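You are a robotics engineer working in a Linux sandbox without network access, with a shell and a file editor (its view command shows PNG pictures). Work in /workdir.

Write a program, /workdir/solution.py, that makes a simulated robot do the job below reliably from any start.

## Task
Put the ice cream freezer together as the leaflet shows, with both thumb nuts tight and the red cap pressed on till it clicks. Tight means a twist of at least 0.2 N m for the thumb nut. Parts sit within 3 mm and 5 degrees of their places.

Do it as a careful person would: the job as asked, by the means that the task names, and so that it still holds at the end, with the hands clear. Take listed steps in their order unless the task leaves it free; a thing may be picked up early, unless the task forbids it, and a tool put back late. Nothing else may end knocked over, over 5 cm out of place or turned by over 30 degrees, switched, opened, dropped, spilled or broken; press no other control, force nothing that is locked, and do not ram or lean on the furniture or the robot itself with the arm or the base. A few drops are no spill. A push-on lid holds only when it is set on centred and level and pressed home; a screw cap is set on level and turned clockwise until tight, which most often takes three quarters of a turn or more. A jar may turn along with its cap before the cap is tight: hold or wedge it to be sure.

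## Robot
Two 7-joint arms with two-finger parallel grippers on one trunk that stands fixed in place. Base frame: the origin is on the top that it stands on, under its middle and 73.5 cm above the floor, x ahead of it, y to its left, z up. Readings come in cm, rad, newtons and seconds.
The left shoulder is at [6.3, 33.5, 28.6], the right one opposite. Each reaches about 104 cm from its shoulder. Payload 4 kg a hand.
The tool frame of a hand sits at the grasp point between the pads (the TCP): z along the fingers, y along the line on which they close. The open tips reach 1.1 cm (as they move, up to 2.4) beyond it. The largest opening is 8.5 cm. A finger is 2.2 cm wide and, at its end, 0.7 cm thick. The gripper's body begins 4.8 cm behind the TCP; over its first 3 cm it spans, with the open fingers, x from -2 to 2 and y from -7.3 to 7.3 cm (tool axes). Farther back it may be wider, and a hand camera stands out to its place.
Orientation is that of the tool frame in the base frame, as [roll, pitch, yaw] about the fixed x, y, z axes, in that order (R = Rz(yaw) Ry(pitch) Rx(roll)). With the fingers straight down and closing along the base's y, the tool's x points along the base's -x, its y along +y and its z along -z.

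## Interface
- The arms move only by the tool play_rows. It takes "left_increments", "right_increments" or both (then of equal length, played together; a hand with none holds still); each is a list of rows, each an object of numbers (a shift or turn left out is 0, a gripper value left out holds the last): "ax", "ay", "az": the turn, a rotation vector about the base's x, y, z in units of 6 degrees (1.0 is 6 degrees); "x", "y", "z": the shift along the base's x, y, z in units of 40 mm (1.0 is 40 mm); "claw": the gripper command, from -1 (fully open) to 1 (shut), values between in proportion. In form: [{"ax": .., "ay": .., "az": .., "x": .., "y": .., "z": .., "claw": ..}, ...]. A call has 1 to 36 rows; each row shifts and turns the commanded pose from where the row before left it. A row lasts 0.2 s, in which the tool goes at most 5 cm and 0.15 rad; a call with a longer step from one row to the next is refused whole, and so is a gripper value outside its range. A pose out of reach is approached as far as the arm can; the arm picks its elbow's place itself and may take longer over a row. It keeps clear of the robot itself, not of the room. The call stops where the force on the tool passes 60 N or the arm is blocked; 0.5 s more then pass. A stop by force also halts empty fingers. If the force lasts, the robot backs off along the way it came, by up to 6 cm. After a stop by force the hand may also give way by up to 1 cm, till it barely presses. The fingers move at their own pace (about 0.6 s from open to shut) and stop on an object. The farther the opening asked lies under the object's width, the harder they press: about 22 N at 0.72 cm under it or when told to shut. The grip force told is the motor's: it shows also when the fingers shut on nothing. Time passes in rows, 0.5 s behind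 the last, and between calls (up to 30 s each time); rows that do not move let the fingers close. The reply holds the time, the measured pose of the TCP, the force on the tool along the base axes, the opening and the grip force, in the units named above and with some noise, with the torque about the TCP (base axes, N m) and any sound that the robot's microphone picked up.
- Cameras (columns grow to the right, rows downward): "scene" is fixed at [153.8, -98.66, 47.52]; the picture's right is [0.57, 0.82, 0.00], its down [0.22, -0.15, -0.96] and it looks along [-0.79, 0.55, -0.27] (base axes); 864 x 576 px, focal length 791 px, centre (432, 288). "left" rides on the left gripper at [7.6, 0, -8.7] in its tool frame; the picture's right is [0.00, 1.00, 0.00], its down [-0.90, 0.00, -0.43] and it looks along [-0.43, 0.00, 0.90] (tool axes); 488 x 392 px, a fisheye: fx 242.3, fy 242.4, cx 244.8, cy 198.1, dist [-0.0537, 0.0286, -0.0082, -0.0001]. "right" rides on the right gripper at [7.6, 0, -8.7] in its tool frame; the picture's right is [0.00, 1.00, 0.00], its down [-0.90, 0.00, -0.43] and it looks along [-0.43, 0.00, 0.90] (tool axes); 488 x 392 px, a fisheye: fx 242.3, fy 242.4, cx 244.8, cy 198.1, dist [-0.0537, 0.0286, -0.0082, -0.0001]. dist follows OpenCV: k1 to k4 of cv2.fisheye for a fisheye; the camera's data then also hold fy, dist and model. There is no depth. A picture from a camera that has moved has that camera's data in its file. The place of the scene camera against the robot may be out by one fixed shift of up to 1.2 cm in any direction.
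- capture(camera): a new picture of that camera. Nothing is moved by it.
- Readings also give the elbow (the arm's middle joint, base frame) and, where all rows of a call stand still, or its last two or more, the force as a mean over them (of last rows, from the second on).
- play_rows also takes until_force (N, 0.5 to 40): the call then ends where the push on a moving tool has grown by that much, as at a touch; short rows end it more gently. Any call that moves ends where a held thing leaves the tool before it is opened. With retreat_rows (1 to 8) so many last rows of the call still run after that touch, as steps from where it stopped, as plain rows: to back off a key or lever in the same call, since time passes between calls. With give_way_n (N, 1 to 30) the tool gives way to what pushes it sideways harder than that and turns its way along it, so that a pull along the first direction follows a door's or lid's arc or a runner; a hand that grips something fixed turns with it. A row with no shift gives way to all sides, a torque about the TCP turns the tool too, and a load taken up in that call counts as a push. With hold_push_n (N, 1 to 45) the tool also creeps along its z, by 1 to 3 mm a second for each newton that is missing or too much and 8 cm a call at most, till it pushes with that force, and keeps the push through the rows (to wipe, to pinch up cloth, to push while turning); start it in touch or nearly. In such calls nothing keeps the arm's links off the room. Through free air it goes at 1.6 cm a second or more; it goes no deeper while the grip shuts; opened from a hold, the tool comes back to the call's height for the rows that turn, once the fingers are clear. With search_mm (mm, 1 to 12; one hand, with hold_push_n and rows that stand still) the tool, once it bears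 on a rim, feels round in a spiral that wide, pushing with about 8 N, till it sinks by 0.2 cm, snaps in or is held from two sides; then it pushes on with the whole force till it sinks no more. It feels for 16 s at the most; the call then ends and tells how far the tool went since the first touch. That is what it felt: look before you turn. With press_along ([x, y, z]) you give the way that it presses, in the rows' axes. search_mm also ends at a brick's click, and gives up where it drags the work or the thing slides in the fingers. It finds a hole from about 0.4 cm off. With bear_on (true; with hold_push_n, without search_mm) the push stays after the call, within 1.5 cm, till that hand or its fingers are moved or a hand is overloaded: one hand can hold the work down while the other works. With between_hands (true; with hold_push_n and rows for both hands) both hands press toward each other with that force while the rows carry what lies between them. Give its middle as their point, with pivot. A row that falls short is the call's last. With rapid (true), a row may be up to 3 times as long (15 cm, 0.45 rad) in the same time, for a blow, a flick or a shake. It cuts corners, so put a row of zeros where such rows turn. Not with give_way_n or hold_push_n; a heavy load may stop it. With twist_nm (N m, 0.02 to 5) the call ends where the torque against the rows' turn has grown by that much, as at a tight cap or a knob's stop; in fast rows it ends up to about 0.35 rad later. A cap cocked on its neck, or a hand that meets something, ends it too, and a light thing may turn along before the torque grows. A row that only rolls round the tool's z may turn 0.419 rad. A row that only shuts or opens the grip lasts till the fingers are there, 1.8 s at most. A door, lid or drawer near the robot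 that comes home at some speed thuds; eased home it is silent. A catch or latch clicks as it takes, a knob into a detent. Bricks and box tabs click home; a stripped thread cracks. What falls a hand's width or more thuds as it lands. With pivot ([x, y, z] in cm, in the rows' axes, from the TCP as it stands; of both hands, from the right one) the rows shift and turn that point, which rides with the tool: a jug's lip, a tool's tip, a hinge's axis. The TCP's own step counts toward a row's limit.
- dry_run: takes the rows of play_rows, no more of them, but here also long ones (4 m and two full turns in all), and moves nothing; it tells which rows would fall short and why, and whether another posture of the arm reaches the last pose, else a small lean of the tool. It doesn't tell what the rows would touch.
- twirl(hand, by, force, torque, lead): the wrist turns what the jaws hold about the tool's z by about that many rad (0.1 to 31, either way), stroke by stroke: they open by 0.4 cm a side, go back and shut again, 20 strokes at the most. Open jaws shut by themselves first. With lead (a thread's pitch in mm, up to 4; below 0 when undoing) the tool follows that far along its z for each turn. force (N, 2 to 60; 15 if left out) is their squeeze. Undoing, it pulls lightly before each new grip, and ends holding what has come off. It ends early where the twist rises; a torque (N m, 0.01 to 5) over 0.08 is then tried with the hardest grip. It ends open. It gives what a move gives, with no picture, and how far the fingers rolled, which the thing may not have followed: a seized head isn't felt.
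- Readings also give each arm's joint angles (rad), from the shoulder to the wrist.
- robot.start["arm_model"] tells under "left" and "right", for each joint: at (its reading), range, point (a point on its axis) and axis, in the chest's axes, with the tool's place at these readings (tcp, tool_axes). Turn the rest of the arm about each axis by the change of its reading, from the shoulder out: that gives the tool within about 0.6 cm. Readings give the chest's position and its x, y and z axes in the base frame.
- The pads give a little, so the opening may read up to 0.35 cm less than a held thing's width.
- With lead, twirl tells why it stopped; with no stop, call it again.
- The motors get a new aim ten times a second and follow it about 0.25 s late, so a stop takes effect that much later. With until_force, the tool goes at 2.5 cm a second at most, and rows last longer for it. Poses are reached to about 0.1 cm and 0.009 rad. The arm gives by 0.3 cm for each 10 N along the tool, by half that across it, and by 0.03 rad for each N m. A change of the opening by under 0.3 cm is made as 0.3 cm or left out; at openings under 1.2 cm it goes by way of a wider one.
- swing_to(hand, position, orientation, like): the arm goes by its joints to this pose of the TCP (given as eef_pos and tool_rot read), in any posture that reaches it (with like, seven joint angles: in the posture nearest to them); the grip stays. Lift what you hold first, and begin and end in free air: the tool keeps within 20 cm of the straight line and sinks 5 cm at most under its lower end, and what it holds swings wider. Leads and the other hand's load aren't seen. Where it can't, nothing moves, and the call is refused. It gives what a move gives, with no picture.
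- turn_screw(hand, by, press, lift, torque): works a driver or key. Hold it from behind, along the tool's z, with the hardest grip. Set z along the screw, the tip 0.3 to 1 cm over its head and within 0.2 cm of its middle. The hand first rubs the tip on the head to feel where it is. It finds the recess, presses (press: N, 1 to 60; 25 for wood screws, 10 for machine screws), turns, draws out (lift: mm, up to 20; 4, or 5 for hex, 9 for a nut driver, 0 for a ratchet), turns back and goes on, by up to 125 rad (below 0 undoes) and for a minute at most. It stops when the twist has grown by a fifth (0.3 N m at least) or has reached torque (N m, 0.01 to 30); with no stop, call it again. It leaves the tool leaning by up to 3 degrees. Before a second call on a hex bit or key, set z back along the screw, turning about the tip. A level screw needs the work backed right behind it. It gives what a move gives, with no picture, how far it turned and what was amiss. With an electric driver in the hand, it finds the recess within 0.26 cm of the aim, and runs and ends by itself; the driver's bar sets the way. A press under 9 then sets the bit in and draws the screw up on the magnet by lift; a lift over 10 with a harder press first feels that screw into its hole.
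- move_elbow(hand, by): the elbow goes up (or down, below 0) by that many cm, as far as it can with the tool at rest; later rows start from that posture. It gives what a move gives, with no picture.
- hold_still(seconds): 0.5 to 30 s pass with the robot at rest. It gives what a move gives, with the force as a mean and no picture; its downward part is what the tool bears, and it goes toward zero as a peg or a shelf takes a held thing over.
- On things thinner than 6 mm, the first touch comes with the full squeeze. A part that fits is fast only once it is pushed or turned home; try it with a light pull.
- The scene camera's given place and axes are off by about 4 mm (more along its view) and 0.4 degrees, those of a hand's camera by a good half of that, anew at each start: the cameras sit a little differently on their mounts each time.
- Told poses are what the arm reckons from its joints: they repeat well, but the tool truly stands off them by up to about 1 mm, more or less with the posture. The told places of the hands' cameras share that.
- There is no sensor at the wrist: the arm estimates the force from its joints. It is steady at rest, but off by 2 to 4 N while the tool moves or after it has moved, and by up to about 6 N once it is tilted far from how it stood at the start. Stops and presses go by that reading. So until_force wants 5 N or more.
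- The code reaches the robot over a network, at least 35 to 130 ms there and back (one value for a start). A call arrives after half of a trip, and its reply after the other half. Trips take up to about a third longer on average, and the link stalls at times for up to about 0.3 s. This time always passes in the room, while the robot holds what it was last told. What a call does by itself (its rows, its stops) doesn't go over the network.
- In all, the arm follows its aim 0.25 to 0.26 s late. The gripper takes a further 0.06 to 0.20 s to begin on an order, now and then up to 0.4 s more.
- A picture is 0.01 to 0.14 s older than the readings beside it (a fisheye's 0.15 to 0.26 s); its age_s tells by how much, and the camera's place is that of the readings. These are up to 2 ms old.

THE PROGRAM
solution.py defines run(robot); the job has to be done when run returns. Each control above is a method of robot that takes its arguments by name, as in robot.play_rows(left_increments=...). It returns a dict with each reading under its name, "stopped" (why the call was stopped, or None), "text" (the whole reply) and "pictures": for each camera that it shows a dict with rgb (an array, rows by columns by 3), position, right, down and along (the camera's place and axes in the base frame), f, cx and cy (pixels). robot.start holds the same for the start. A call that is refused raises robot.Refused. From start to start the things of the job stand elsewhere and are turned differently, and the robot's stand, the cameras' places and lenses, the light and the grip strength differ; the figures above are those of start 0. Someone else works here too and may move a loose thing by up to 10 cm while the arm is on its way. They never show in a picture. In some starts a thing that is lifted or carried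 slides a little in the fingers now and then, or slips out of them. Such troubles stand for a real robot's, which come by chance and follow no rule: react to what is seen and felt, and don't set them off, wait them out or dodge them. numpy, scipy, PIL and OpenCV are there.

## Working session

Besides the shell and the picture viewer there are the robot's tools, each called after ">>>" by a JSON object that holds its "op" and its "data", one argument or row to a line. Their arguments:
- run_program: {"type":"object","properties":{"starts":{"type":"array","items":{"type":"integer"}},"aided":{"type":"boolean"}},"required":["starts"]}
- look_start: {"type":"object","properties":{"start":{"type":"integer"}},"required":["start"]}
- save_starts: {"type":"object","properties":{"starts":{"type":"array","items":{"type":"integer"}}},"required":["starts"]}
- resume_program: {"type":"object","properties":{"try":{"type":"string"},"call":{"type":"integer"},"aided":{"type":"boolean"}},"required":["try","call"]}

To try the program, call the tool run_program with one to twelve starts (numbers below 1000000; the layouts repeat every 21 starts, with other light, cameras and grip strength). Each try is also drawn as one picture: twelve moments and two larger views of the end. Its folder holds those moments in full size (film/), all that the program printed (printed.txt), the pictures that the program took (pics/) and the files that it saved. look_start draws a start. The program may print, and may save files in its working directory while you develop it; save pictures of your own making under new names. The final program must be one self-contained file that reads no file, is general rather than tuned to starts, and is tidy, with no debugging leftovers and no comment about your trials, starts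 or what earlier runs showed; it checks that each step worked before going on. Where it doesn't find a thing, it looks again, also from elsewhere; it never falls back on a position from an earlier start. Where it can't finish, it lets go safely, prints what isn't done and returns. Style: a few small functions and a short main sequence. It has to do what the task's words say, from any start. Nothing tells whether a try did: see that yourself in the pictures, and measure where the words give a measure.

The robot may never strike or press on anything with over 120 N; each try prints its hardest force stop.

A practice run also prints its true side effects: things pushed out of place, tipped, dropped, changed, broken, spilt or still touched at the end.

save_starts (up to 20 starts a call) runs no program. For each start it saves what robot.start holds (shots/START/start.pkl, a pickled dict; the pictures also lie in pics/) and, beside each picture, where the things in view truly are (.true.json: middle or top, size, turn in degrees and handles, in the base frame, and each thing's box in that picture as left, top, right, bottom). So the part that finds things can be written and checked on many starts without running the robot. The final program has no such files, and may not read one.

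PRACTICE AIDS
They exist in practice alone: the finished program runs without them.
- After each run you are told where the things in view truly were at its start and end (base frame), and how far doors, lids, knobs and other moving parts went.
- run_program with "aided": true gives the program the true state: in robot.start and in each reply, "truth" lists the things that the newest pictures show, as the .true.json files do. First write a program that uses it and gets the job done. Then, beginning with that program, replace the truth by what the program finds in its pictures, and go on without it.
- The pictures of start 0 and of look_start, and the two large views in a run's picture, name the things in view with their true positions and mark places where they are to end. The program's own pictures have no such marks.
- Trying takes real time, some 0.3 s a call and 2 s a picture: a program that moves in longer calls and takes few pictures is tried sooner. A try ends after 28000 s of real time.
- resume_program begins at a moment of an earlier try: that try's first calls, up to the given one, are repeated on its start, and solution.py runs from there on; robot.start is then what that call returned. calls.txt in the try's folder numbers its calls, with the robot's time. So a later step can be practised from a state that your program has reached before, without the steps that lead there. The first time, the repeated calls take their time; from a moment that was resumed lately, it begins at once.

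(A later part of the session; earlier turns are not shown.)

```bash
cd /workdir; cat src/e_cell.py src/g_hand.py
```

```text
# ---------------------------------------------------------------- moving among the things

GUARD_N = 12.0


def some_way(legs):
    if legs is None:
        raise Trouble("there is no free way for the arm")
    return legs


class Obstacles:
    """The table and the things on it, as they stand at one moment."""

    def __init__(self, board, things):
        cloud = np.concatenate([apply(thing.pose, thing.shape.cloud) for thing in (board, *things) if thing.pose is not None])
        self.cloud = cloud[np.unique((cloud / 0.4).round().astype(int) @ [1 << 20, 1 << 10, 1], return_index=True)[1]]
        self.to_board = None if board.pose is None else inverse(board.pose)

    def gap(self, body, T):
        """How far a body at a pose keeps from all of it, up to 5 cm."""
        corners, near = apply(T, body.corners), apply(inverse(T), self.cloud)
        near = near[((near > body.corners.min(0) - 5) & (near < body.corners.max(0) + 5)).all(1)]
        gaps = [corners[:, 2], body.distance(near), LEAFLET_SIDE.distance(corners)]
        if self.to_board is not None:
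            gaps.append(BOARD.distance(apply(self.to_board, corners)))
        return np.concatenate(gaps).min(initial=5)


class Mover:
    """Moves the arm so that the hand and what it holds keep clear of all that is known."""

    def __init__(self, arm, board, things):
        self.arm, self.board, self.things = arm, board, things
        self.fixed = [Thing("mast", MAST, pose()), Thing("pedestal", PEDESTAL, pose(arm.shoulder * [1, 1, 0]))]
        self.held, self.in_hand = None, None

    def standing(self, *others):
        """The things with a known place, but for the held one and those given."""
        return [thing for thing in self.things if thing.pose is not None and thing not in (self.held, *others)]

    def obstacles(self, *ignored):
        return Obstacles(self.board, self.standing(*ignored) + self.fixed)

    def hand(self, opening=None):
        return hand_body(round(4 * (self.arm.opening if opening is None else opening)) / 4)

    def load(self):
        """The hand and what it holds, each with its pose in the tool frame."""
        return [(self.hand(), pose())] + ([(self.held.shape, self.in_hand)] if self.held else [])

    def headroom(self, tools):
        """How far the hand and its load stay above the tallest thing."""
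        tallest = max([20] + [apply(thing.pose, thing.shape.corners)[:, 2].max() for thing in self.standing()])
        return np.min([apply(tools @ mount, body.corners)[..., 2].min(-1) for body, mount in self.load()], 0) - tallest

    def gaps(self, tool, obstacles):
        """How clear the hand and its load are at a pose, up to the 2.5 cm that are wanted."""
        return np.array([min(2.5, obstacles.gap(body, tool @ mount)) for body, mount in self.load()])

    def is_free(self, path, obstacles):
        """Whether the hand and its load keep clear along a path, or as clear as at its ends; its goal must not be cramped."""
        least = np.minimum(self.gaps(path[0], obstacles), self.gaps(path[-1], obstacles).clip(0.7)) - 0.2
        return all((self.gaps(tool, obstacles) > least).all() for tool in path[:0:-1])

    def is_straight(self, start, goal, obstacles):
        """Whether the arm can go straight from one pose to another."""
        path = line(start, goal, 3 + len(rows_between(start, goal, 2.0)))
        in_reach = np.isfinite(self.arm.strain(path))
        stays_in_reach = in_reach[-1] and (in_reach[1:] >= in_reach[:-1]).all()
        return stays_in_reach and self.arm.keeps_posture(path) and self.is_free(path, obstacles)

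    def exposure(self, tools):
        """How far the load is, at tool poses, out of the board's middle, where it would be safe if it fell."""
        if not self.held:
            return 0
        return np.maximum(14 - within_rim(self.board, apply(tools @ self.in_hand, self.held.shape.middle[None])[..., 0, :]), 0)

    def way_up(self, tool, headroom, obstacles, steps=4):
        """The stops of a way from a pose to one above everything, or None."""
        rise = headroom - self.headroom(tool)
        if rise < 0.2 or steps == 0:
            return [tool] if rise < 0.2 else None
        asides = [0 * Z] + [far * turn(a * Z)[:3, 0] for far in (4, 9, 16, 25) for a in around(8)]
        shifts = np.array([up * Z + aside for up in (rise, rise / 2, 1) for aside in asides])
        stops, least = pose(shifts) @ tool, self.gaps(tool, obstacles) - 0.2
        for k, in cheapest(self.arm.strain(stops) + self.exposure(stops) + 0.15 * np.hypot(*shifts.T[:2]) - shifts[:, 2]):
            if (self.gaps(stops[k], obstacles) > least).all() and self.is_straight(tool, stops[k], obstacles):
                rest = self.way_up(stops[k], headroom, obstacles, steps - 1)
                return rest and [tool, *rest]
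        return None

    def swings(self, begin, end, obstacles):
        """Postures that lead from one to another above everything, with the arm folded if need be."""
        folds = [[np.array([ends[0], -0.3, 0, 1.6, 0, 1.84, spin]) for ends in (begin, end)]
                 for spin in ((begin[6] + end[6]) / 2, 0, 1.5, -1.5, 2.7, -2.7)]
        for stops in ([begin, *detour, end] for detour in [[], *folds]):
            path = self.arm.tool_at(np.concatenate([np.linspace(a, b, 20) for a, b in zip(stops, stops[1:])]))
            if self.headroom(path).min() > 2 and self.is_free(path, obstacles):
                return stops[1:]
        return None

    def low_route(self, goal):
        """The legs of a way to a pose that is straight or rises only a little; or None."""
        start, obstacles = self.arm.tool, self.obstacles()
        for stops in ([goal], *([pose(rise * Z) @ start, pose(rise * Z) @ goal, goal] for rise in (4, 9))):
            if all(self.is_straight(*leg, obstacles) for leg in zip([start, *stops], stops)):
                return stops
        return None

    def route(self, goal):
        """The legs of a way to a pose, or None. A far one leads up, over and down; a load is swung only if it has to be."""
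        start, joints, obstacles = self.arm.tool, self.arm.read("joint angles"), self.obstacles()
        if (self.held or np.abs(self.arm.posture(goal) - joints).max() < 1) and (legs := self.low_route(goal)):
            return legs
        for headroom in (3, 8):
            up, down = (self.way_up(tool, headroom, obstacles) for tool in (start, goal))
            if up and down and self.held and self.is_straight(up[-1], down[-1], obstacles):
                return [*up[1:], *down[::-1]]
            if up and down and self.swings(self.arm.posture(up[-1]) if up[1:] else joints, self.arm.posture(down[-1]), obstacles):
                return [*up[1:], self.arm.posture(down[-1]), *down[-2::-1]]
        return None

    def check(self, stopped):
        if self.held and self.arm.opening < 0.15 or "left the tool" in stopped:
            if self.held:
                self.held.pose = pose((self.arm.tool @ self.in_hand)[:3, 3] * (X + Y) + BOARD_TOP * Z)
            self.held = None
            raise Trouble("it slipped out of the fingers")
        if stopped:
            raise Trouble(f"the arm was stopped: {stopped}")

    def glide(self, goal):
        """A straight move, gentle with a load; down among the things it is slow and ends at any touch."""
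        way = (goal - self.arm.tool)[:3, 3]
        careful = way[2] < -0.3 * np.linalg.norm(way) and self.headroom(goal) < 2
        self.check(self.arm.move(goal, stride=1.0 if self.held else 2.0, **({"until_force": GUARD_N} if careful else {})))

    def follow(self, legs):
        """Go straight to each leg that is a pose, and swing to each that is a posture."""
        for leg in some_way(legs):
            if leg.ndim == 1:
                for joints in some_way(self.swings(self.arm.read("joint angles"), leg, self.obstacles())):
                    self.check(self.arm.swing(joints))
            else:
                self.glide(leg)
                self.check(self.arm.raise_elbow())

    def travel(self, goal):
        self.follow(self.route(goal))

    def viewpoints(self, target, distance, eyes, spin):
        """Tool poses that aim the camera at a point, the best first."""
        leans = [0 * Z] + [lean * turn(a * Z)[:3, 0] for lean in (0.35, 0.7) for a in around(6)]
        axes = np.array([turn(lean) @ turn(yaw * Z) @ DOWN for lean in leans for yaw in around(8)])[:, None, None, :3, :3]
        gazes = unit(list(product((0, -0.2, -0.45), (-0.4, 0, 0.4), [1])))[:, None]
        ranges = distance * np.array([1, 1.3, 1.7])
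        sights = (axes @ gazes[..., None])[..., 0]
        tools = pose(target - ranges[:, None] * sights - axes @ CAMERA, axes)
        joints = self.arm.posture(tools)
        cost = (self.arm.strain(tools) + tilt_of(tools @ DOWN) + 3 * ranges / distance + np.abs(gazes[..., 1])
                + 8 * np.maximum(sights[..., 2] + 0.75, 0) + 0.7 * np.abs(joints - self.arm.read("joint angles")).max(-1))
        for eye in eyes:
            cost = cost + 4 * np.exp(8 * (sights @ unit(target - eye) - 1))
        if spin is not None:
            cost = cost + 3 * np.abs(joints[..., 6] - spin)
        return tools.reshape(-1, 4, 4)[np.argsort(cost, axis=None)[:np.isfinite(cost).sum()]]

    def face(self, target, distance, eyes, subject=None, spin=None):
        """Go where the camera sees a point, and not from the places it was seen from before."""
        tools, obstacles = self.viewpoints(target, distance, eyes, spin), self.obstacles()
        if subject is None:
            tools = tools[self.headroom(tools) > 3]
        others = self.standing(subject) + self.fixed if subject else []
        usable = (tool for screens in (others, []) for tool in tools if obstacles.gap(self.hand(), tool) > 3.5
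                  and not any(screen.hides(target[None], apply(tool, CAMERA[None])).any() for screen in screens))
        self.follow(next(filter(None, map(self.route, islice(usable, 20))), None))


# ---------------------------------------------------------------- picking up and setting down

SPARE_OPENING, STANDOFF, TOUCH_N = 1.6, 7.0, 6.0


def lean_of(tools):
    return tilt_of(tools @ DOWN)


def backed(tools, by=STANDOFF):
    return tools @ pose(-by * Z)


class Handler:
    """Picks parts up and sets them down."""

    def __init__(self, mover, scout):
        self.mover, self.scout, self.arm, self.tub = mover, scout, mover.arm, scout.tub

    def strain(self, tools, rise):
        """How awkward it is to work at tool poses, and to leave them backward or upward."""
        return np.max([self.arm.strain(each) for each in (tools, backed(tools), pose(rise * Z) @ tools)], 0)

    def has_room(self, tool, width, obstacles, margin):
        """Whether the hand, opened for a width, can come to a pose from behind."""
        return all(obstacles.gap(self.mover.hand(width + SPARE_OPENING), backed(tool, by)) > margin for by in (0, 1, 2.5, 4.5, 7))

    def hover_height(self, part):
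        """How far over its seat a part is clear of the studs and the shaft."""
        return (18.9 if part.shape in (CAN, DASHER) else 21.3) - part.height

    def seat_costs(self, part, grasps):
        """For each grasp and each of the part's seats, how awkward it is to put it there."""
        return self.strain(part.seats(self.tub) @ grasps[:, None], self.hover_height(part))

    def choose_seat(self, part, grasp, width, obstacles):
        """Which of its seats a part is best put into with a grasp, or None."""
        seats, costs = part.seats(self.tub), self.seat_costs(part, grasp[None])[0]
        tools = seats @ grasp
        costs += 0.2 * np.abs(self.arm.posture(tools) - self.arm.read("joint angles")).max(1)
        free = (k for margin in (0.8, 0.1) for k, in cheapest(costs) if self.has_room(tools[k], width, obstacles, margin))
        return next(free, None)

    def choose_grasp(self, part, shunned):
        """The best grasp of a part, a way to it, and whether it will do for mounting, not just for a better place."""
        tools, leans = part.pose @ part.grasps, lean_of(part.grasps)
        around_it, without_it = self.mover.obstacles(), self.mover.obstacles(part)
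        costs = part.costs + self.strain(tools, 4) + lean_of(tools) ** 2 + np.where(lean_of(tools) < 1.3, 0, np.inf)
        for tool in shunned:
            costs += 3 * np.exp(-np.linalg.norm((tools - tool)[:, :3], axis=(1, 2)) ** 2)
        direct = (leans < 0.27) & (part.costs < MAKESHIFT)
        mounting = np.full(len(tools), np.inf)
        mounting[direct] = self.seat_costs(part, part.grasps[direct]).min(1) + 6 * leans[direct]
        costs = costs + np.array([6 + 2 * leans + 6 * np.maximum(leans - 0.8, 0), mounting])
        for margin, (mounts, k) in product((0.2, 0.05), cheapest(costs)):
            if self.has_room(tools[k], part.widths[k], around_it, margin) and self.mover.way_up(backed(tools[k]), 3, around_it):
                if not mounts or self.choose_seat(part, part.grasps[k], part.widths[k], without_it) is not None:
                    return k, bool(mounts)
        raise Trouble("there is no way to grip it")

    def pick(self, part, k):
        """Take a part up with one of its grasps, after a last look at it."""
        self.arm.grip(part.widths[k] + SPARE_OPENING)
        self.mover.travel(backed(part.pose @ part.grasps[k]))
        before, upright = part.centre, pose(axes=part.pose[:3, :3].T)
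        seen = self.scout.track(part, [self.scout.snap()], doubt_of(0.2 * (X + Y), 0.002, upright), least=0.3)
        if not seen or np.linalg.norm(part.centre - before) > 0.6:
            raise Trouble("it is no longer where it was")
        goal = part.pose @ part.grasps[k]
        self.mover.check(self.arm.move(backed(goal, 0.8), stride=0.5, until_force=8))
        self.lower(goal)
        self.arm.grip(0)
        if not -0.45 < self.arm.opening - part.widths[k] < 0.35 or self.arm.opening < 0.15:
            raise Trouble("the fingers did not close on it as they should")
        self.mover.held, self.mover.in_hand = part, inverse(self.arm.tool) @ part.pose
        self.lift()
        self.scout.gauge_load([self.scout.snap()], aside=0.15)
        self.draw_in()

    def lift(self):
        """Raise the held part straight up till it is free."""
        held, obstacles = self.arm.tool @ self.mover.in_hand, self.mover.obstacles()
        rise = next((rise for rise in range(3, 22) if obstacles.gap(self.mover.held.shape, pose(rise * Z) @ held) > 1.2), 3)
        self.mover.check(self.arm.shift(rise * Z, stride=0.6))

    def draw_in(self):
        """Bring the held part away from the table's edges while it is still low, in up to two straight moves."""
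        mover, obstacles = self.mover, self.mover.obstacles()
        shifts = np.array(list(product(range(-21, 22, 3), range(-15, 16, 3), (0, 2, 5))))
        for _ in range(2):
            start, tools = self.arm.tool, pose(shifts) @ self.arm.tool
            gains = mover.exposure(start) - mover.exposure(tools)
            costs = 0.1 * np.linalg.norm(shifts * [1, 1, 4], axis=1) + self.arm.strain(tools) - gains
            for k, in cheapest(np.where(gains > 2, costs, np.inf)):
                if mover.gaps(tools[k], obstacles).min() > 2 and mover.is_straight(start, tools[k], obstacles):
                    mover.follow([tools[k]])
                    break

    def lower(self, *goals):
        """Go slowly from pose to pose, till something is touched."""
        stopped = self.arm.move(*goals, stride=0.12, until_force=TOUCH_N)
        self.mover.check("" if "as much as was asked" in stopped else stopped)

    def release(self):
        """Open the fingers and draw them back."""
        part, self.mover.held = self.mover.held, None
        if part:
            part.pose = self.arm.tool @ self.mover.in_hand
        self.arm.grip(self.arm.opening + SPARE_OPENING)
        self.arm.move(self.arm.within_reach(backed(self.arm.tool)), stride=1.0)

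    def free_spots(self):
        """The spots of the board for the held part, and a cost for each: they should be near, roomy and easy to reach."""
        mover, shape = self.mover, self.mover.held.shape
        spots = apply(mover.board.pose, np.array(list(product(range(-32, 33, 3), range(-12, 13, 3), [BOARD_TOP]))))
        taken = np.concatenate([apply(thing.pose, thing.shape.cloud[::5]) for thing in self.scout.others(None)])
        room = np.array([np.linalg.norm(spots[:, None, :2] - taken[:, :2], axis=2).min(1), within_rim(mover.board, spots) + 4])
        costs = 0.5 * np.maximum(min(shape.radius, 5) + 9 - room, 0).sum(0) + 0.06 * np.linalg.norm(spots - self.arm.tool[:3, 3], axis=1)
        costs += 2 * self.strain(pose(spots + (2 * shape.middle[2] + 2) * Z) @ DOWN, 6)
        return spots[room[0] > 4], costs[room[0] > 4]

    def resting_places(self):
        """Tool poses that put the held part on a free spot, as upright as can be, and a cost for each."""
        mover, shape, (spots, spot_costs) = self.mover, self.mover.held.shape, self.free_spots()
        upright = pose(axes=(level(self.arm.tool @ mover.in_hand) @ inverse(mover.in_hand))[:3, :3])
        tips = turn(np.outer(np.linspace(0, 1, 7), step_of(level(upright @ DOWN) @ inverse(upright @ DOWN))[3:]))
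        tools = turn(around(12)[:, None, None] * Z) @ tips @ upright
        parts = tools @ mover.in_hand
        lowest = apply(parts, shape.corners)[..., 2].min(-1)
        drop = np.maximum(lowest + 0.25 - apply(tools, mover.hand().corners)[..., 2].min(-1), 0)
        offsets = -apply(parts, shape.middle[None])[..., 0, :] * (X + Y) + (drop - lowest)[..., None] * Z
        tools = pose(spots[:, None, None] + offsets) @ tools
        return tools, spot_costs[:, None, None] + self.strain(tools, 5) + lean_of(tools) ** 2 + 12 * tilt_of(parts) + 3 * drop

    def is_vacant(self, tool, obstacles):
        """Whether the held part would stand free and wholly on the board at a tool pose, with room for the hand."""
        mover, place = self.mover, tool @ self.mover.in_hand
        return (ground_height(mover.board, apply(place, mover.held.shape.corners)).all()
                and obstacles.gap(mover.held.shape, pose(3 * Z) @ place) > 2.5
                and all(self.has_room(pose(rise * Z) @ tool, self.arm.opening, obstacles, 0.05 + rise / 2) for rise in (4, 2, 0)))

    def set_down(self):
        """Stand the held part on the board. Of about equally good places, one with a low way to it is taken."""
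        (tools, costs), obstacles = self.resting_places(), self.mover.obstacles()
        vacant = list(islice((k for k in islice(cheapest(costs), 600) if self.is_vacant(tools[k], obstacles)), 120))
        for planner, extra_cost in ((self.mover.low_route, 2.5), (self.mover.route, np.inf)):
            for k in vacant:
                if costs[k] < costs[vacant[0]] + extra_cost and (legs := planner(pose(4 * Z) @ tools[k])):
                    self.mover.follow(legs)
                    self.lower(pose(-0.1 * Z) @ tools[k])
                    return self.release()
        raise Trouble("there is no place to set it down")

    def get_clear(self):
        """Whatever has happened: put down what is still held, and take the open hand out from among the things."""
        if self.mover.held:
            self.lift()
            self.set_down()
        elif self.mover.headroom(self.arm.tool) < 2:
            self.release()
```

```bash
cd /workdir; cat src/f_scout.py; cat dev/probe.py dev/twist.py; cat solution.py; cat tools/dev.sh tools/build.py tools/ed.py
```

```text
# ---------------------------------------------------------------- looking about

OVERVIEW_LINES = (-22, -30, -14)


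class Scout:
    """Takes pictures with the hand's camera and keeps the poses of all things up to date."""

    def __init__(self, mover, tub):
        self.mover, self.arm, self.board, self.tub, self.mount = mover, mover.arm, mover.board, tub, pose()
        self.camera_to_tool = inverse(camera_pose(self.arm.robot.start["pictures"][self.arm.side])) @ self.arm.tool
        self.eyes = []

    def snap(self):
        self.mover.check(self.arm.call("hold_still", seconds=0.5))
        picture = self.arm.robot.capture(camera=self.arm.side)["pictures"][self.arm.side]
        tool, held = camera_pose(picture) @ self.camera_to_tool, self.mover.held
        riders = [Thing("hand", gripper_body(round(4 * self.arm.opening) / 4), tool)]
        return View(picture, riders + ([Thing(held.name, held.shape, tool @ self.mover.in_hand)] if held else []), self.mount)

    def views_of(self, point, distance, spins, subject=None):
        """One view of a point for each angle of the wrist (None for any), each from another side."""
        views = []
        for spin in spins:
            self.mover.face(np.array(point, float), distance, self.eyes[-len(spins):], subject, spin)
            views.append(self.snap())
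            self.eyes.append(views[-1].eye)
        return views

    def close_ups(self, thing):
        return self.views_of(thing.centre, 17 + thing.shape.radius, [None] * 3, thing)

    def overview(self, y):
        return [view for x in (85, 58, 31, 4) for view in self.views_of((x, y, 0), 38, [None] * 2)]

    def others(self, thing):
        return self.mover.standing(thing) + self.mover.fixed

    def search(self, thing, views, near=None, decoys=(), patience=5):
        """Look for a thing in some views, near a point or all over the table; returns the quality and the pose."""
        low, high = TABLE if near is None else np.clip([near - 13, near + 13], *TABLE)
        top, known, loose = min(2 + 1.1 * thing.shape.radius, 14) * Z, [*self.others(thing), *decoys], thing is not self.tub
        found = Search(thing.shape, low, high + top, views, known, self.board).best(loose, patience)
        if loose and found[0] < FAIR_FIT:
            on_tub = Search(thing.shape, self.tub.centre - (11, 11, 8), self.tub.centre + 11, views, known, self.board)
            found = max(found, on_tub.best(loose, patience), key=lambda fit: fit[0] - 0.1 * (fit is not found))
        return found

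    def survey(self):
        """Find the board, the tub and, roughly, all parts; the tub also shows how the camera sits on the hand."""
        for y in OVERVIEW_LINES:
            self.tub.pose, views = None, self.overview(y)
            self.board.pose, _ = find_board(views, self.others(None))
            _, self.tub.pose = self.search(self.tub, views)
            views += self.views_of(self.tub.centre, 30, (-2.3, -0.8, 0.8, 2.3))
            self.tub.pose, fit = refine(TUB, self.tub.pose, views, self.others(self.tub), doubt_of(X + Y, 0.1 * Z),
                                        (10, 8, 6, 4, 3, 2, 2, 1.5, 1.5), calibrate=True)
            if fit > GOOD_FIT:
                self.board.pose, _ = find_board(views, self.others(None))
                for part in sorted(self.mover.things[1:], key=lambda part: -part.shape.area):
                    _, part.pose = self.search(part, views)
                return
            self.mount[:] = pose()
        raise Failure("the tub was not found")

    def examine(self, thing):
        """Measure a thing from close by, starting where it is thought to be; returns whether it was found."""
        for _ in range(3):
            aim = thing.centre
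            quality, found = self.search(thing, self.close_ups(thing), aim, patience=60)
            if quality < FAIR_FIT / 2:
                break
            if tilt_of(found) * thing.shape.radius < 0.15:
                found = level(found @ pose(thing.shape.middle)) @ pose(-thing.shape.middle)
            self.update(thing, found)
            if quality > FAIR_FIT and np.linalg.norm(thing.centre - aim) < 3:
                return True
        return False

    def locate(self, thing):
        """Measure a thing. Where it is not found, look over the whole table again."""
        decoys = []
        while not self.examine(thing):
            if len(decoys) == len(OVERVIEW_LINES):
                raise Failure(f"the {thing.name} was not found")
            self.update(thing, self.search(thing, self.overview(OVERVIEW_LINES[len(decoys)]), decoys=decoys, patience=30)[1])
            decoys.append(copy(thing))

    def update(self, thing, found):
        """Note a thing's new pose; all that is mounted goes with the tub."""
        if thing is self.tub:
            found = found @ turn(np.pi * (found[:3, 0] @ thing.pose[:3, 0] < 0) * Z)
            for part in self.mover.standing(thing):
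                if part.mounted:
                    part.pose = found @ inverse(thing.pose) @ part.pose
        thing.pose = found

    def track(self, thing, views, doubt, shape=None, least=FAIR_FIT):
        """Measure a thing that is about where it was, by its whole shape or a piece; returns whether it is there."""
        found, fit = refit(shape or thing.shape, thing.pose, views, self.others(thing), doubt)
        if fit > least:
            self.update(thing, found)
        return fit > least

    def track_tub(self, views):
        if not self.track(self.tub, views, doubt_of(0.3 * (X + Y), 0.03 * Z)):
            self.locate(self.tub)
            raise Trouble("the tub was not where it had been")

    def gauge_load(self, views, aside=0.03):
        """Measure how the held part lies in the fingers. It is taken to have swung or slid only if that fits clearly better."""
        mover, own = self.mover, [view.from_hand() for view in views]
        pads = inverse(mover.in_hand) @ pose((tip_reach(self.arm.opening) - 0.7) * Z)
        depth = -apply(inverse(pads), mover.held.shape.corners)[:, 2].min()
        found, fit, least = mover.in_hand, 0, -1
        for shift, spin, tries, handicap in (((aside, 0.05, 0), (0.003, 0.002, 0.04), 6, 0),  # firm
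                                             ((aside, 0.05, 0), (0.005, 0.08, 0.02), 12, 0.04),  # swung
                                             ((0.1, 0.05, 0.45), (0.01, 0.06, 0.02), 30, 0.09),  # slid a little
                                             ((0.1, 0.05, depth / 3), (0.01, 0.02, 0.02), 30, 0.16)):  # slid far
            other, share = refit(mover.held.shape, mover.in_hand, own, [], doubt_of(shift, spin, pads), tries, enough=0.7)
            if share - handicap > least:
                found, fit, least = other, share, share - handicap
        if fit > FAIR_FIT / 2:
            mover.in_hand = found
        for view in views:
            view.riders[1:] = [Thing(mover.held.name, mover.held.shape, view.riders[0].pose @ mover.in_hand)]


"""Helpers for resume_program: a Fitter in the state of a traced picture, on the real robot."""
from mock import *
import tracer
def live(robot,run,i):
    f=fitter_at(run,i); r=tracer.Robot(robot); tracer.S['arm']=f.arm
    f.arm.robot=r; f.arm.reply=robot.start
    return f
def state(f,tag=''):
    a=f.arm; print(tag,'at',a.tool[:3,3].round(1),'q',a.read('joint angles'),'model',a.posture(a.tool),'elbow',a.read('elbow').round(0),'F',a.read('contact_force'))
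from core import *
np.set_printoptions(precision=2,suppress=True)
def rel(robot,a):
    tr=robot.capture(camera='right')['truth']
    n=min((t for t in tr if 'nut' in t['name']),key=lambda t:np.linalg.norm(t['centre']-a.tool[:3,3])); b=next(t for t in tr if 'tub' in t['name'])
    return n['yaw'],b['yaw']
def sweep(robot,a,n,deg,look=False):
    out=[]
    for k in range(n):
        a.play([{'az':-deg/6}]+[{'az':0.}]*4)
        out.append([a.read('joint angles')[6],a.read('wrist_torque')[2],a.opening,*(rel(robot,a) if look else (0,0))])
    return np.array(out)
def curve(robot,n=45,deg=2):
    a=Arm(robot,'right'); T=a.tool; bases=[]
    for _ in range(2):
        bases.append(sweep(robot,a,n,deg)); a.move(T); a.settle(T)
    print('start',rel(robot,a)); a.grip(0); print('grip',a.opening,a.read('gripper_force'))
    s=sweep(robot,a,n,deg,True)
    for k in range(n): print(k,bases[0][k,:2],bases[1][k,1],s[k,:3],'nut',(s[k,3]-s[k,4])%360,'tub',s[k,4])
    a.grip(4.2)
def static(robot,n=22,deg=4):
    a=Arm(robot,'right')
    def tz():
        a.call('hold_still',seconds=0.5); return a.read('wrist_torque')[2]
    for k in range(n):
        a.grip(0); g=tz(); a.play([{'az':-deg/6}]+[{'az':0.}]); first=a.read('wrist_torque')[2]; s=tz(); w=a.opening; F=a.read('contact_force'); a.grip(4.0); o=tz(); F=F-a.read('contact_force'); r=rel(robot,a)
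        print(k,f'shut {g:.2f} turned {first:.2f} {s:.2f} open {o:.2f} twist {s-o:.2f} w {w} nut {(r[0]-r[1])%360} tub {r[1]} F',F.round(1))
def slope(robot,by,n=20,deg=2.5):
    a=Arm(robot,'right'); print(a.call('twirl',hand='right',by=by,torque=0.07,lead=1.25),rel(robot,a))
    def tz(m):
        out=[]
        for _ in range(m): a.call('hold_still',seconds=0.5); out.append(a.read('wrist_torque')[2])
        return np.array(out)
    for k in range(n):
        a.grip(0); a.play([{'az':-deg/6}]); first=a.read('wrist_torque')[2]; s=tz(6); w=a.opening; a.grip(4.0); o=tz(3); r=rel(robot,a)
        print(k,f'{first-o.mean():.2f}',s-o.mean(),o,f'w {w} nut {(r[0]-r[1])%360} tub {r[1]}')
def slope2(robot,pre,n=26,deg=1.5):
    a=Arm(robot,'right'); a.play([{'az':pre/36}]*6)
    def tz(m):
        out=[]
        for _ in range(m): a.call('hold_still',seconds=0.5); out.append(a.read('wrist_torque')[2])
        return np.array(out)
    for k in range(n):
        a.grip(0); a.play([{'az':-deg/6}]); first=a.read('wrist_torque')[2]; s=tz(8); w=a.opening; a.grip(4.0); o=tz(3); r=rel(robot,a)
        print(k,f'{first-o.mean():.2f}',(100*(s-o.mean())).round().astype(int),f'w {w} nut {(r[0]-r[1])%360} tub {r[1]}')
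def passes(robot,plan):
    a=Arm(robot,'right'); print('start',rel(robot,a),a.read('joint angles')[6])
    for kind,*p in plan:
        if kind=='back':
            a.grip(4.2); d=np.degrees(p[0]-a.read('joint angles')[6]); n=int(abs(d)/15)+1; a.play([{'az':d/n/6}]*n); a.grip(0); note=f"q7 {a.read('joint angles')[6]}"
        if kind=='roll':
            a.play([{'az':-p[1]/6}]*int(p[0]/p[1])); note=a.read('wrist_torque')[2]
        if kind=='twirl':
            note=a.call('twirl',hand='right',by=p[0],torque=p[1],force=p[2])+str([l for l in a.reply['text'].splitlines() if l.startswith(('fingers','strokes'))])
        r=rel(robot,a); print(kind,p,note,f"w {a.opening} {a.read('gripper_force')} nut {(r[0]-r[1])%360} tub {r[1]}",a.sounds)
    a.grip(4.2)
def sliding(robot,n=36,deg=1.5):
    a=Arm(robot,'right'); a.grip(0); a.play([{'az':-0.25}]*16); print(rel(robot,a)); T=[];F=[]
    for k in range(n):
        a.grip(0); a.play([{'az':-deg/6}]*2); t,f=a.read('wrist_torque')[2],a.read('contact_force'); w=a.opening; a.grip(4.0); a.call('hold_still',seconds=0.5)
        T.append(t-a.read('wrist_torque')[2]); F.append(np.linalg.norm((f-a.read('contact_force'))[:2]))
        if k%6==5: r=rel(robot,a); print(np.array(T[-6:]),np.mean(T[-6:]).round(2),np.mean(F[-6:]).round(1),w,(r[0]-r[1])%360,r[1])
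import sys; sys.path.insert(0,'/workdir/dev')
import twist
def run(robot): twist.passes(robot,[('back',1.0)]+[('roll',6,1.5)]*22)
cd /workdir; python tools/build.py; echo "from tracer import run" | cat <(echo "import sys; sys.path.insert(0,'/workdir/dev')") - > solution.py
import glob,sys
src=''.join(open(f).read() for f in sorted(glob.glob('/workdir/src/[a-z]_*.py')))
open('/workdir/dev/core.py','w').write(src.rstrip('\n')+'\n')
if len(sys.argv)>1: open('/workdir/solution.py','w').write(src.rstrip('\n')+'\n')
print(src.count('\n'),'lines')
a,b,c,d,e,f,g,h=['/workdir/src/'+n for n in ('a_geometry.py','b_parts.py','c_vision.py','d_arm.py','e_cell.py','f_scout.py','g_hand.py','h_job.py')]
def sub(path,old,new,count=1):
    s=open(path).read()
    assert old in s,(path,old[:70])
    open(path,'w').write(s.replace(old,new,count))
def between(path,start,end,new):
    s=open(path).read(); i=s.index(start); j=s.index(end,i) if end else len(s)
    open(path,'w').write(s[:i]+new+s[j:])
```

```bash
cd /workdir; cat dev/mock.py dev/tracer.py; cat src/b_parts.py; ls runs | tail -30
```

```text
from dv import *
class Mock:
    class Refused(Exception): pass
    def __init__(s,start=0): s.start=pickle.load(open(f'/workdir/shots/{start%21}/start.pkl','rb'))
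def set_tool(arm,T,opening=None,joints=None):
    arm.reply=dict(arm.reply); arm.reply['right_eef_pos']=T[:3,3].tolist(); arm.reply['right_tool_rot']=Rotation.from_matrix(T[:3,:3]).as_euler('xyz').tolist()
    arm.reply['right_joint angles']=(arm.posture(T) if joints is None else joints).tolist()
    if opening is not None: arm.reply['right_grip_width']=opening
def fitter_at(run,i):
    """Fitter in the state of picture i (things as known at the NEXT picture if there is one)."""
    tr=trace(run); e=tr[i]; f=Fitter(Mock(int(run.split('start')[1])))
    for t in f.mover.things+[f.mover.board]: t.pose=e['things'][t.name]
    set_tool(f.arm,e['tool'],e['opening']); f.scout.mount[:]=e['mount']
    f.by={t.name:t for t in f.mover.things}
    if e['held']: f.mover.held=f.by[e['held']]; f.mover.in_hand=e['in_hand']
    return f
"""Wraps core with logging (log.txt) and picture keeping (trace.pkl)."""
import core,time,pickle,traceback,functools,os
from core import *
np.set_printoptions(precision=2,suppress=True,linewidth=200)
NAMES={'tub':'pine','can':'cream can','dasher':'dasher','lid':'can lid','bridge':'top bridge','crank':'freezer crank','red cap':'crank cap'}
S=dict(truth=[],t0=time.time(),arm=None,n=0,depth=0,pics=[],fits=[],last=None)
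def log(*a):
    t=S['arm'].reply['time_s'] if S['arm'] else 0
    print(f"[{t:6.1f} {time.time()-S['t0']:4.0f} #{S['n']}]",' '*S['depth'],*a,file=open('log.txt','a'))
def versus(thing,T=None):
    T=thing.pose if T is None else T
    if T is None: return 'none'
    c=T[:3]@np.append(thing.shape.middle,1); key=NAMES.get(thing.name,'thumb')
    ts=[t for t in S['truth'] if t['name'].startswith(key) and 'centre' in t]
    s=f"{thing.name} {c} tilt {np.degrees(tilt_of(T)):.1f} yaw {np.degrees(yaw_of(T)):.1f}"
    if ts:
        t=min(ts,key=lambda t:np.linalg.norm(c-t['centre'])); s+=f" | err {c-t['centre']} true tilt {t['tilt']} yaw {t['yaw']}"
    return s
def wrap(cls,name,after=None,enter=False):
    f=getattr(cls,name)
    @functools.wraps(f)
    def g(self,*a,**k):
        if enter: log('>',name,*[x.name for x in a if isinstance(x,Thing)]); S['depth']+=1
        try: r=f(self,*a,**k)
        except Trouble as e:
            if enter: log('! ',name,e)
            raise
        finally:
            if enter: S['depth']-=1
        if after:
            s=after(self,r,*a,**k)
            if s: log(name,s)
        return r
    setattr(cls,name,g)
class Robot:
    def __init__(s,r): s._r=r; s.start=r.start; s.Refused=r.Refused
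    def __getattr__(s,n):
        f=getattr(s._r,n)
        def g(**k):
            try: r=f(**k)
            except s.Refused as e: log('   ~ REFUSED',n,e,S['arm'].read('joint angles'),np.round(k.get('like',0),2),np.round(k.get('position',0),1)); raise
            S['n']+=1
            if n=='capture': S['truth']=r.get('truth',[]); S['last']=r['pictures'][k['camera']]
            else:
                extra=[l for l in r['text'].splitlines() if l.startswith(('heard','fingers rolled','strokes'))]
                st=r['stopped'] or ''
                if extra or st and 'as much as was asked' not in st: log('   ~',n,extra,st[:110])
            return r
        return g
def on_snap(self,v):
    m=self.mover; S['pics'].append(dict(pic={k:x for k,x in S['last'].items() if k!='rgb'},jpg=cv2.imencode('.png',S['last']['rgb'])[1],tool=v.riders[0].pose,opening=self.arm.opening,mount=self.mount.copy(),truth=S['truth'],
        held=m.held and m.held.name,in_hand=m.in_hand,n=S['n'],things={t.name:t.pose for t in m.things+[m.board]})); v.index=len(S['pics'])-1
_refine=core.refine
def refine2(*a,**k):
    r=_refine(*a,**k); S['fits'].append(r[1]); return r
core.refine=refine2
_refit=core.refit; S['refits']=[]
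def refit2(*a,**k):
    r=_refit(*a,**k); S['refits'].append(r[1]); return r
core.refit=refit2
def shares():
    f=S['fits'][:]; S['fits'].clear(); return f"fit {max(f):.2f}/{len(f)}" if f else ''
def install():
    wrap(Scout,'snap',on_snap)
    wrap(Scout,'survey',lambda s,r: f"mount {step_of(s.mount)*[1,1,1,57,57,57]}\n"+'\n'.join('      '+versus(t) for t in s.mover.things),True)
    wrap(Scout,'search',lambda s,r,t,views,*a,**k: f"q {r[0]:.2f} {shares()} p{views[0].index}-{views[-1].index} "+versus(t,r[1]))
    wrap(Scout,'locate',None,True)
    wrap(Scout,'track',lambda s,r,t,views,*a,**k: f"{r} {shares()} p{views[-1].index} "+versus(t))
    def load(s,r,views,**k):
        f=S['refits'][-4:]; S['fits'].clear(); h=s.mover.in_hand
        return f"fits {np.array(f)} p{views[-1].index} in hand {h[:3,3]} z {np.degrees(h[:2,2])} "+versus(s.mover.held,views[-1].riders[0].pose@h)
    wrap(Scout,'gauge_load',load)
    wrap(Handler,'choose_grasp',lambda s,r,p,*a: f"{r} cost {p.costs[r[0]]:.1f} lean {np.degrees(lean_of(p.grasps[r[0]])):.0f} tool tilt {np.degrees(lean_of(p.pose@p.grasps[r[0]])):.0f} q {s.arm.posture(p.pose@p.grasps[r[0]]).round(1)}")
    wrap(Handler,'pick',lambda s,r,*a: f"opening {s.arm.opening}",True); wrap(Handler,'set_down',None,True)
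    def low(s,r,*goals):
        goal=goals[-1]; x=f"short {(s.arm.tool-goal)[:3,3]} F {s.arm.read('contact_force')}"
        return x+(f" part at {(s.arm.tool@s.mover.in_hand)[:3,3]}" if s.mover.held else '')
    wrap(Handler,'lower',low)
    for n in ('sight','insert','fit','tighten','press_home'): wrap(Fitter,n,None,True)
    wrap(Handler,'get_clear',None,True); wrap(Mover,'follow',lambda s,r,legs: s.held and f"{['swing' if l.ndim==1 else l[:3,3].round(0).tolist() for l in legs]}")
    wrap(Fitter,'check_seated',lambda s,r,p,*a: f"{r} off seat {p.pose[:3,3]-p.seats(s.tub)[0,:3,3]} off tub {p.pose[:2,3]-s.tub.pose[:2,3]}")
    def glid(s,r,goal):
        q=s.arm.read('joint angles'); S['drift']=q[2]
        return abs(q[2])>0.6 and f"DRIFT {q} model {s.arm.posture(s.arm.tool)}"
    wrap(Mover,'glide',glid)
    wrap(Arm,'raise_elbow',lambda s,r: abs(s.read('joint angles')[2])>0.3 and f"LEFT {S['drift']:.2f} -> {s.read('joint angles')}")
    init=Fitter.__init__
    def init2(self,robot): init(self,robot); S['arm']=self.arm; S['fitter']=self
    Fitter.__init__=init2
def run(robot,main=None):
    install()
    try: (main or core.run)(Robot(robot))
    except Exception: print(traceback.format_exc()[-700:]); log(traceback.format_exc())
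    pickle.dump(S['pics'],open('trace.pkl','wb')); log('end')
# ---------------------------------------------------------------- the parts and the robot

BLUE, WOOD, PINE, GREEN, RED, BRASS, CREAM, STEEL, TIN, WHITE, BROWN, BLACK = range(12)
BOTH = (1, -1)
BOARD_TOP, STUD_X = 1.2, 9.9
HEXAGON = {"sides": 6, "start": np.pi / 2}


def paddle(half, top, across=False):
    """One open frame of the dasher, with its foot."""
    bars = [((-3.7, 3.7), (0, 0.8)), ((-half, half), (top - 0.63, top))]
    bars += [((side * half, side * (half - 0.96)), (0, top)) for side in BOTH]
    return [box(WHITE, *((span, (-0.34, 0.34))[::-1 if across else 1]), heights) for span, heights in bars]


BOARD = Shape(BLUE, box(BLUE, (-36, 36), (-16.5, 16.5), (0, BOARD_TOP)))
TUB = Shape(PINE, (lathe(WOOD, [(7.6, 0), (8.6, 13.04)], 16), lathe(PINE, [(6.8, 1.4), (7.67, 13.04)], 16)),
            *[box(GREEN, (side * 8.48, side * 11.32), (-1.41, 1.41), (10.95, 15.1)) for side in BOTH],
            *[rod(STEEL, 0.41, 15.1, 17.52, sides=16, x=side * STUD_X) for side in BOTH])
CAN = Shape(TIN, (rod(TIN, 4.3, 0, 12.24), rod(BLACK, 3.98, 0.4, 12.24)))
DASHER = Shape(WHITE, *paddle(3.7, 10), *paddle(2.39, 7, across=True), rod(STEEL, 0.53, 0, 15.62, sides=16),
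               rod(STEEL, 0.51, 15.62, 17.12, **HEXAGON), rod(STEEL, 0.36, 17.12, 18.16, sides=16))
LID = Shape(CREAM, (rod(CREAM, 4.77, 0, 1.12), rod(CREAM, 4.4, 0, 0.8)),
            (rod(CREAM, 1.36, 1.12, 2.3), rod(BLACK, 0.58, 1.12, 2.3)))
BRIDGE = Shape(GREEN, (rod(GREEN, 1.57, 1.0, 2.17), rod(BLACK, 0.58, 1.0, 2.17)),
               *[(box(GREEN, (0, side * 11.28), (-1.58, 1.58), (0, 1.0)), rod(BLACK, 0.44, 0, 1.0, x=side * STUD_X))
                 for side in BOTH])
NUT = Shape(BRASS, *[(rod(BRASS, radius, *heights), rod(BLACK, 0.385, *heights))
                     for radius, heights in ((0.82, (0, 0.52)), (1.39, (0.52, 1.47)))])
CRANK = Shape(GREEN, (rod(GREEN, 1.26, 0, 1.6, **HEXAGON), rod(BLACK, 0.52, 0, 1.6, **HEXAGON)),
              box(GREEN, (1.0, 7.1), (-0.64, 0.64), (0, 0.62)),
              lathe(BROWN, [(0.54, 0.62), (0.97, 2.8), (1.16, 4.2), (1.08, 5.1), (0.69, 5.66)], 24, x=6.2))
CAP = Shape(RED, (lathe(RED, [(0.95, 0), (0.99, 1.37), (0.59, 1.8)]), rod(RED, 0.38, 0, 1.0)))

TABLE = np.array([(-15, -45, 0), (102, 2, 0)])
LEAFLET_SIDE = Body(box(WHITE, (35, 115), (-1, 45), (0, 28), lean=(0, 10)))
MAST = Shape(BLACK, box(BLACK, (-11, 8), (-4.5, 4.5), (0, 12)), box(BLACK, (-2.5, 2), (-2, 2), (10, 70), lean=(-11, 0)))
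PEDESTAL = Shape(WHITE, rod(WHITE, 4.8, 0, 22, sides=16), rod(WHITE, 6.5, 22, 34, sides=16))
CAMERA = np.array([7.6, 0, -8.7])
FULL_OPENING = 8.5
MAKESHIFT = 3  # the cost from which a grasp only serves to bring a part to a better place
DOWN = turn(np.pi * Y)


def tip_reach(opening):
    """How far the finger tips stand beyond the TCP; they swing on an arc."""
    return min(np.sqrt(5.715 ** 2 - (opening / 2 - 0.49) ** 2) - 3.2, 2.44)


@lru_cache(None)
def gripper_body(opening):
    """The fingers and the palm in the tool frame."""
    inner, tip = opening / 2, tip_reach(opening)
    finger = [(1.1, (inner, inner + 0.7), (tip - 3.75, tip)), (1.1, (inner + 0.7, inner + 1.25), (tip - 4.4, tip - 0.6)),
              (1.9, (inner, max(inner + 3.3, 6.3)), (-10, tip - 4))]
    return Body(*[box(BLACK, (-half, half), side * np.array(ys), zs) for half, ys, zs in finger for side in BOTH],
                box(BLACK, (-2, 2), (-4.2, 4.2), (-10, -4.8)))


@lru_cache(None)
def hand_body(opening):
    """The gripper with its camera and the wrist behind it."""
    return Body(*gripper_body(opening).solids, box(BLACK, (-5.6, 9.7), (-2, 2), (-12, -8.3)),
                box(BLACK, (3.5, 8.5), (-4.5, 4.5), (-17.5, -12)),
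                rod(WHITE, 4.0, -17, -10, sides=8), rod(WHITE, 5.2, -36, -17, sides=8))


def pinch(width, height, bite, yaws, cost=0, x=0, asides=(0,), flat=False):
    """The grasps of one place on a part, from all sides: the tool's pose on the part, the width and a cost for each.

    The finger tips pass the place by the bite; less of it, or a hold off the pads' middle, costs more.
    A flat pinch, by the part's top and bottom, is the last resort: the hand cannot stand a part up with it.
    """
    yaw, aside, lean, less, off = np.transpose(list(product(yaws, asides, around(24), (0, 0.3, 0.6), (0, 0.6, -0.6))))[..., None]
    places = pose((x, 0, height)) @ turn(flat * np.pi / 2 * X) @ turn(yaw * Z) @ pose(aside * Y)
    tools = places @ turn(lean * Y) @ DOWN @ pose(off * X + (bite - less - tip_reach(width)) * Z)
    return tools, np.full(len(tools), width), (cost + 4 * less + MAKESHIFT * (off != 0) + 4 * flat)[:, 0]


class Part(Thing):
    """A loose part. It is seated on a spot of a part or the tub, at a height over the tub's foot.

    One that slides down the dasher's shaft on its way there follows the shaft's tip down to a height over its seat.
    Within its slack over the seat there is nothing left that it could catch on.
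    """

    def __init__(self, name, shape, spot, height, yaws, *pinches, guide=None, slack=0.35):
        super().__init__(name, shape)
        self.stages = ([guide] if guide else []) + [(spot, 0.0)]
        self.spot, self.height, self.yaws, self.slack, self.mounted = spot, height, yaws, slack, False
        self.grasps, self.widths, self.costs = map(np.concatenate, zip(*pinches))

    def seats(self, tub):
        """The poses in which it is in its place."""
        return pose(self.spot.place + (tub.pose[2, 3] + self.height) * Z) @ turn((yaw_of(tub.pose) + self.yaws)[:, None] * Z)


class Spot:
    """A point on a thing, with the edges round it by which it is measured."""

    def __init__(self, thing, point, radius):
        self.thing, self.point, self.edges = thing, np.array([*point, 1]), thing.shape.near(point, radius)

    @property
    def place(self):
        return self.thing.pose[:3] @ self.point * (X + Y)


def freezer():
    """The tub, and its parts in the leaflet's order."""
    tub, any_way, lengthwise, walls = Thing("tub", TUB), around(24), around(2), (4.15, -4.15)
    middle = Spot(tub, (0, 0, 13), 20)
    can = Part("can", CAN, middle, 1.4, any_way, pinch(0.4, 11, 1.4, around(12), asides=walls),
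               pinch(0.4, 11.8, 0.8, around(12), MAKESHIFT, asides=walls), slack=3)
    mouth = Spot(can, (0, 0, 12), 5)
    dasher = Part("dasher", DASHER, mouth, 1.8, lengthwise, pinch(1.08, 13.2, 1.3, around(24)),
                  pinch(1.08, 11.7, 0.9, around(24), MAKESHIFT), slack=7)
    tip = Spot(dasher, (0, 0, 17), 2.5)
    lid = Part("lid", LID, mouth, 12.8, any_way, pinch(2.75, 1.8, 0.45, around(24)),
               pinch(0.37, 0.4, 0.15, around(12), MAKESHIFT, asides=(4.58, -4.58)), guide=(tip, 2.2))
    bridge = Part("bridge", BRIDGE, middle, 15.2, lengthwise, pinch(3.2, 0.6, 0.3, lengthwise),
                  pinch(3.04, 1.65, 0.45, around(12), MAKESHIFT), pinch(2.17, 1.08, 1, lengthwise, MAKESHIFT, flat=True), guide=(tip, 3.0))
    nuts = [Part(f"{name} thumb nut", NUT, Spot(tub, (side * STUD_X, 0, 17), 4), 16.9, any_way, pinch(2.65, 1, 0.6, around(24)),
                 pinch(1.47, 0.73, 0.8, lengthwise, MAKESHIFT, flat=True)) for name, side in zip(("first", "second"), BOTH)]
    crank = Part("crank", CRANK, tip, 17.4, lengthwise, pinch(2.52, 0.95, 0.6, lengthwise),
                 pinch(2.18, 1.2, 0.4, around(6, np.pi / 6), MAKESHIFT), pinch(2.2, 4.2, 0.7, around(12), MAKESHIFT, x=6.2),
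                 pinch(1.6, 0.8, 0.9, lengthwise, MAKESHIFT, flat=True))
    cap = Part("red cap", CAP, tip, 19.2, any_way, pinch(2.0, 1, 0.55, around(24)),
               pinch(1.8, 0.9, 0.6, lengthwise, MAKESHIFT, flat=True))
    return tub, [can, dasher, lid, bridge, *nuts, crank, cap]
038_start60
038_start62
038_start65
039_start66
039_start67
039_start68
039_start69
039_start70
039_start71
039_start72
039_start73
039_start74
039_start75
039_start76
039_start77
040_start76
041_start76
042_start76
043_start76
044_start76
045_start68
046_start68
047_start68
048_start68
049_start68
050_start68
051_start68
052_start42
053_start42
054_start0
```

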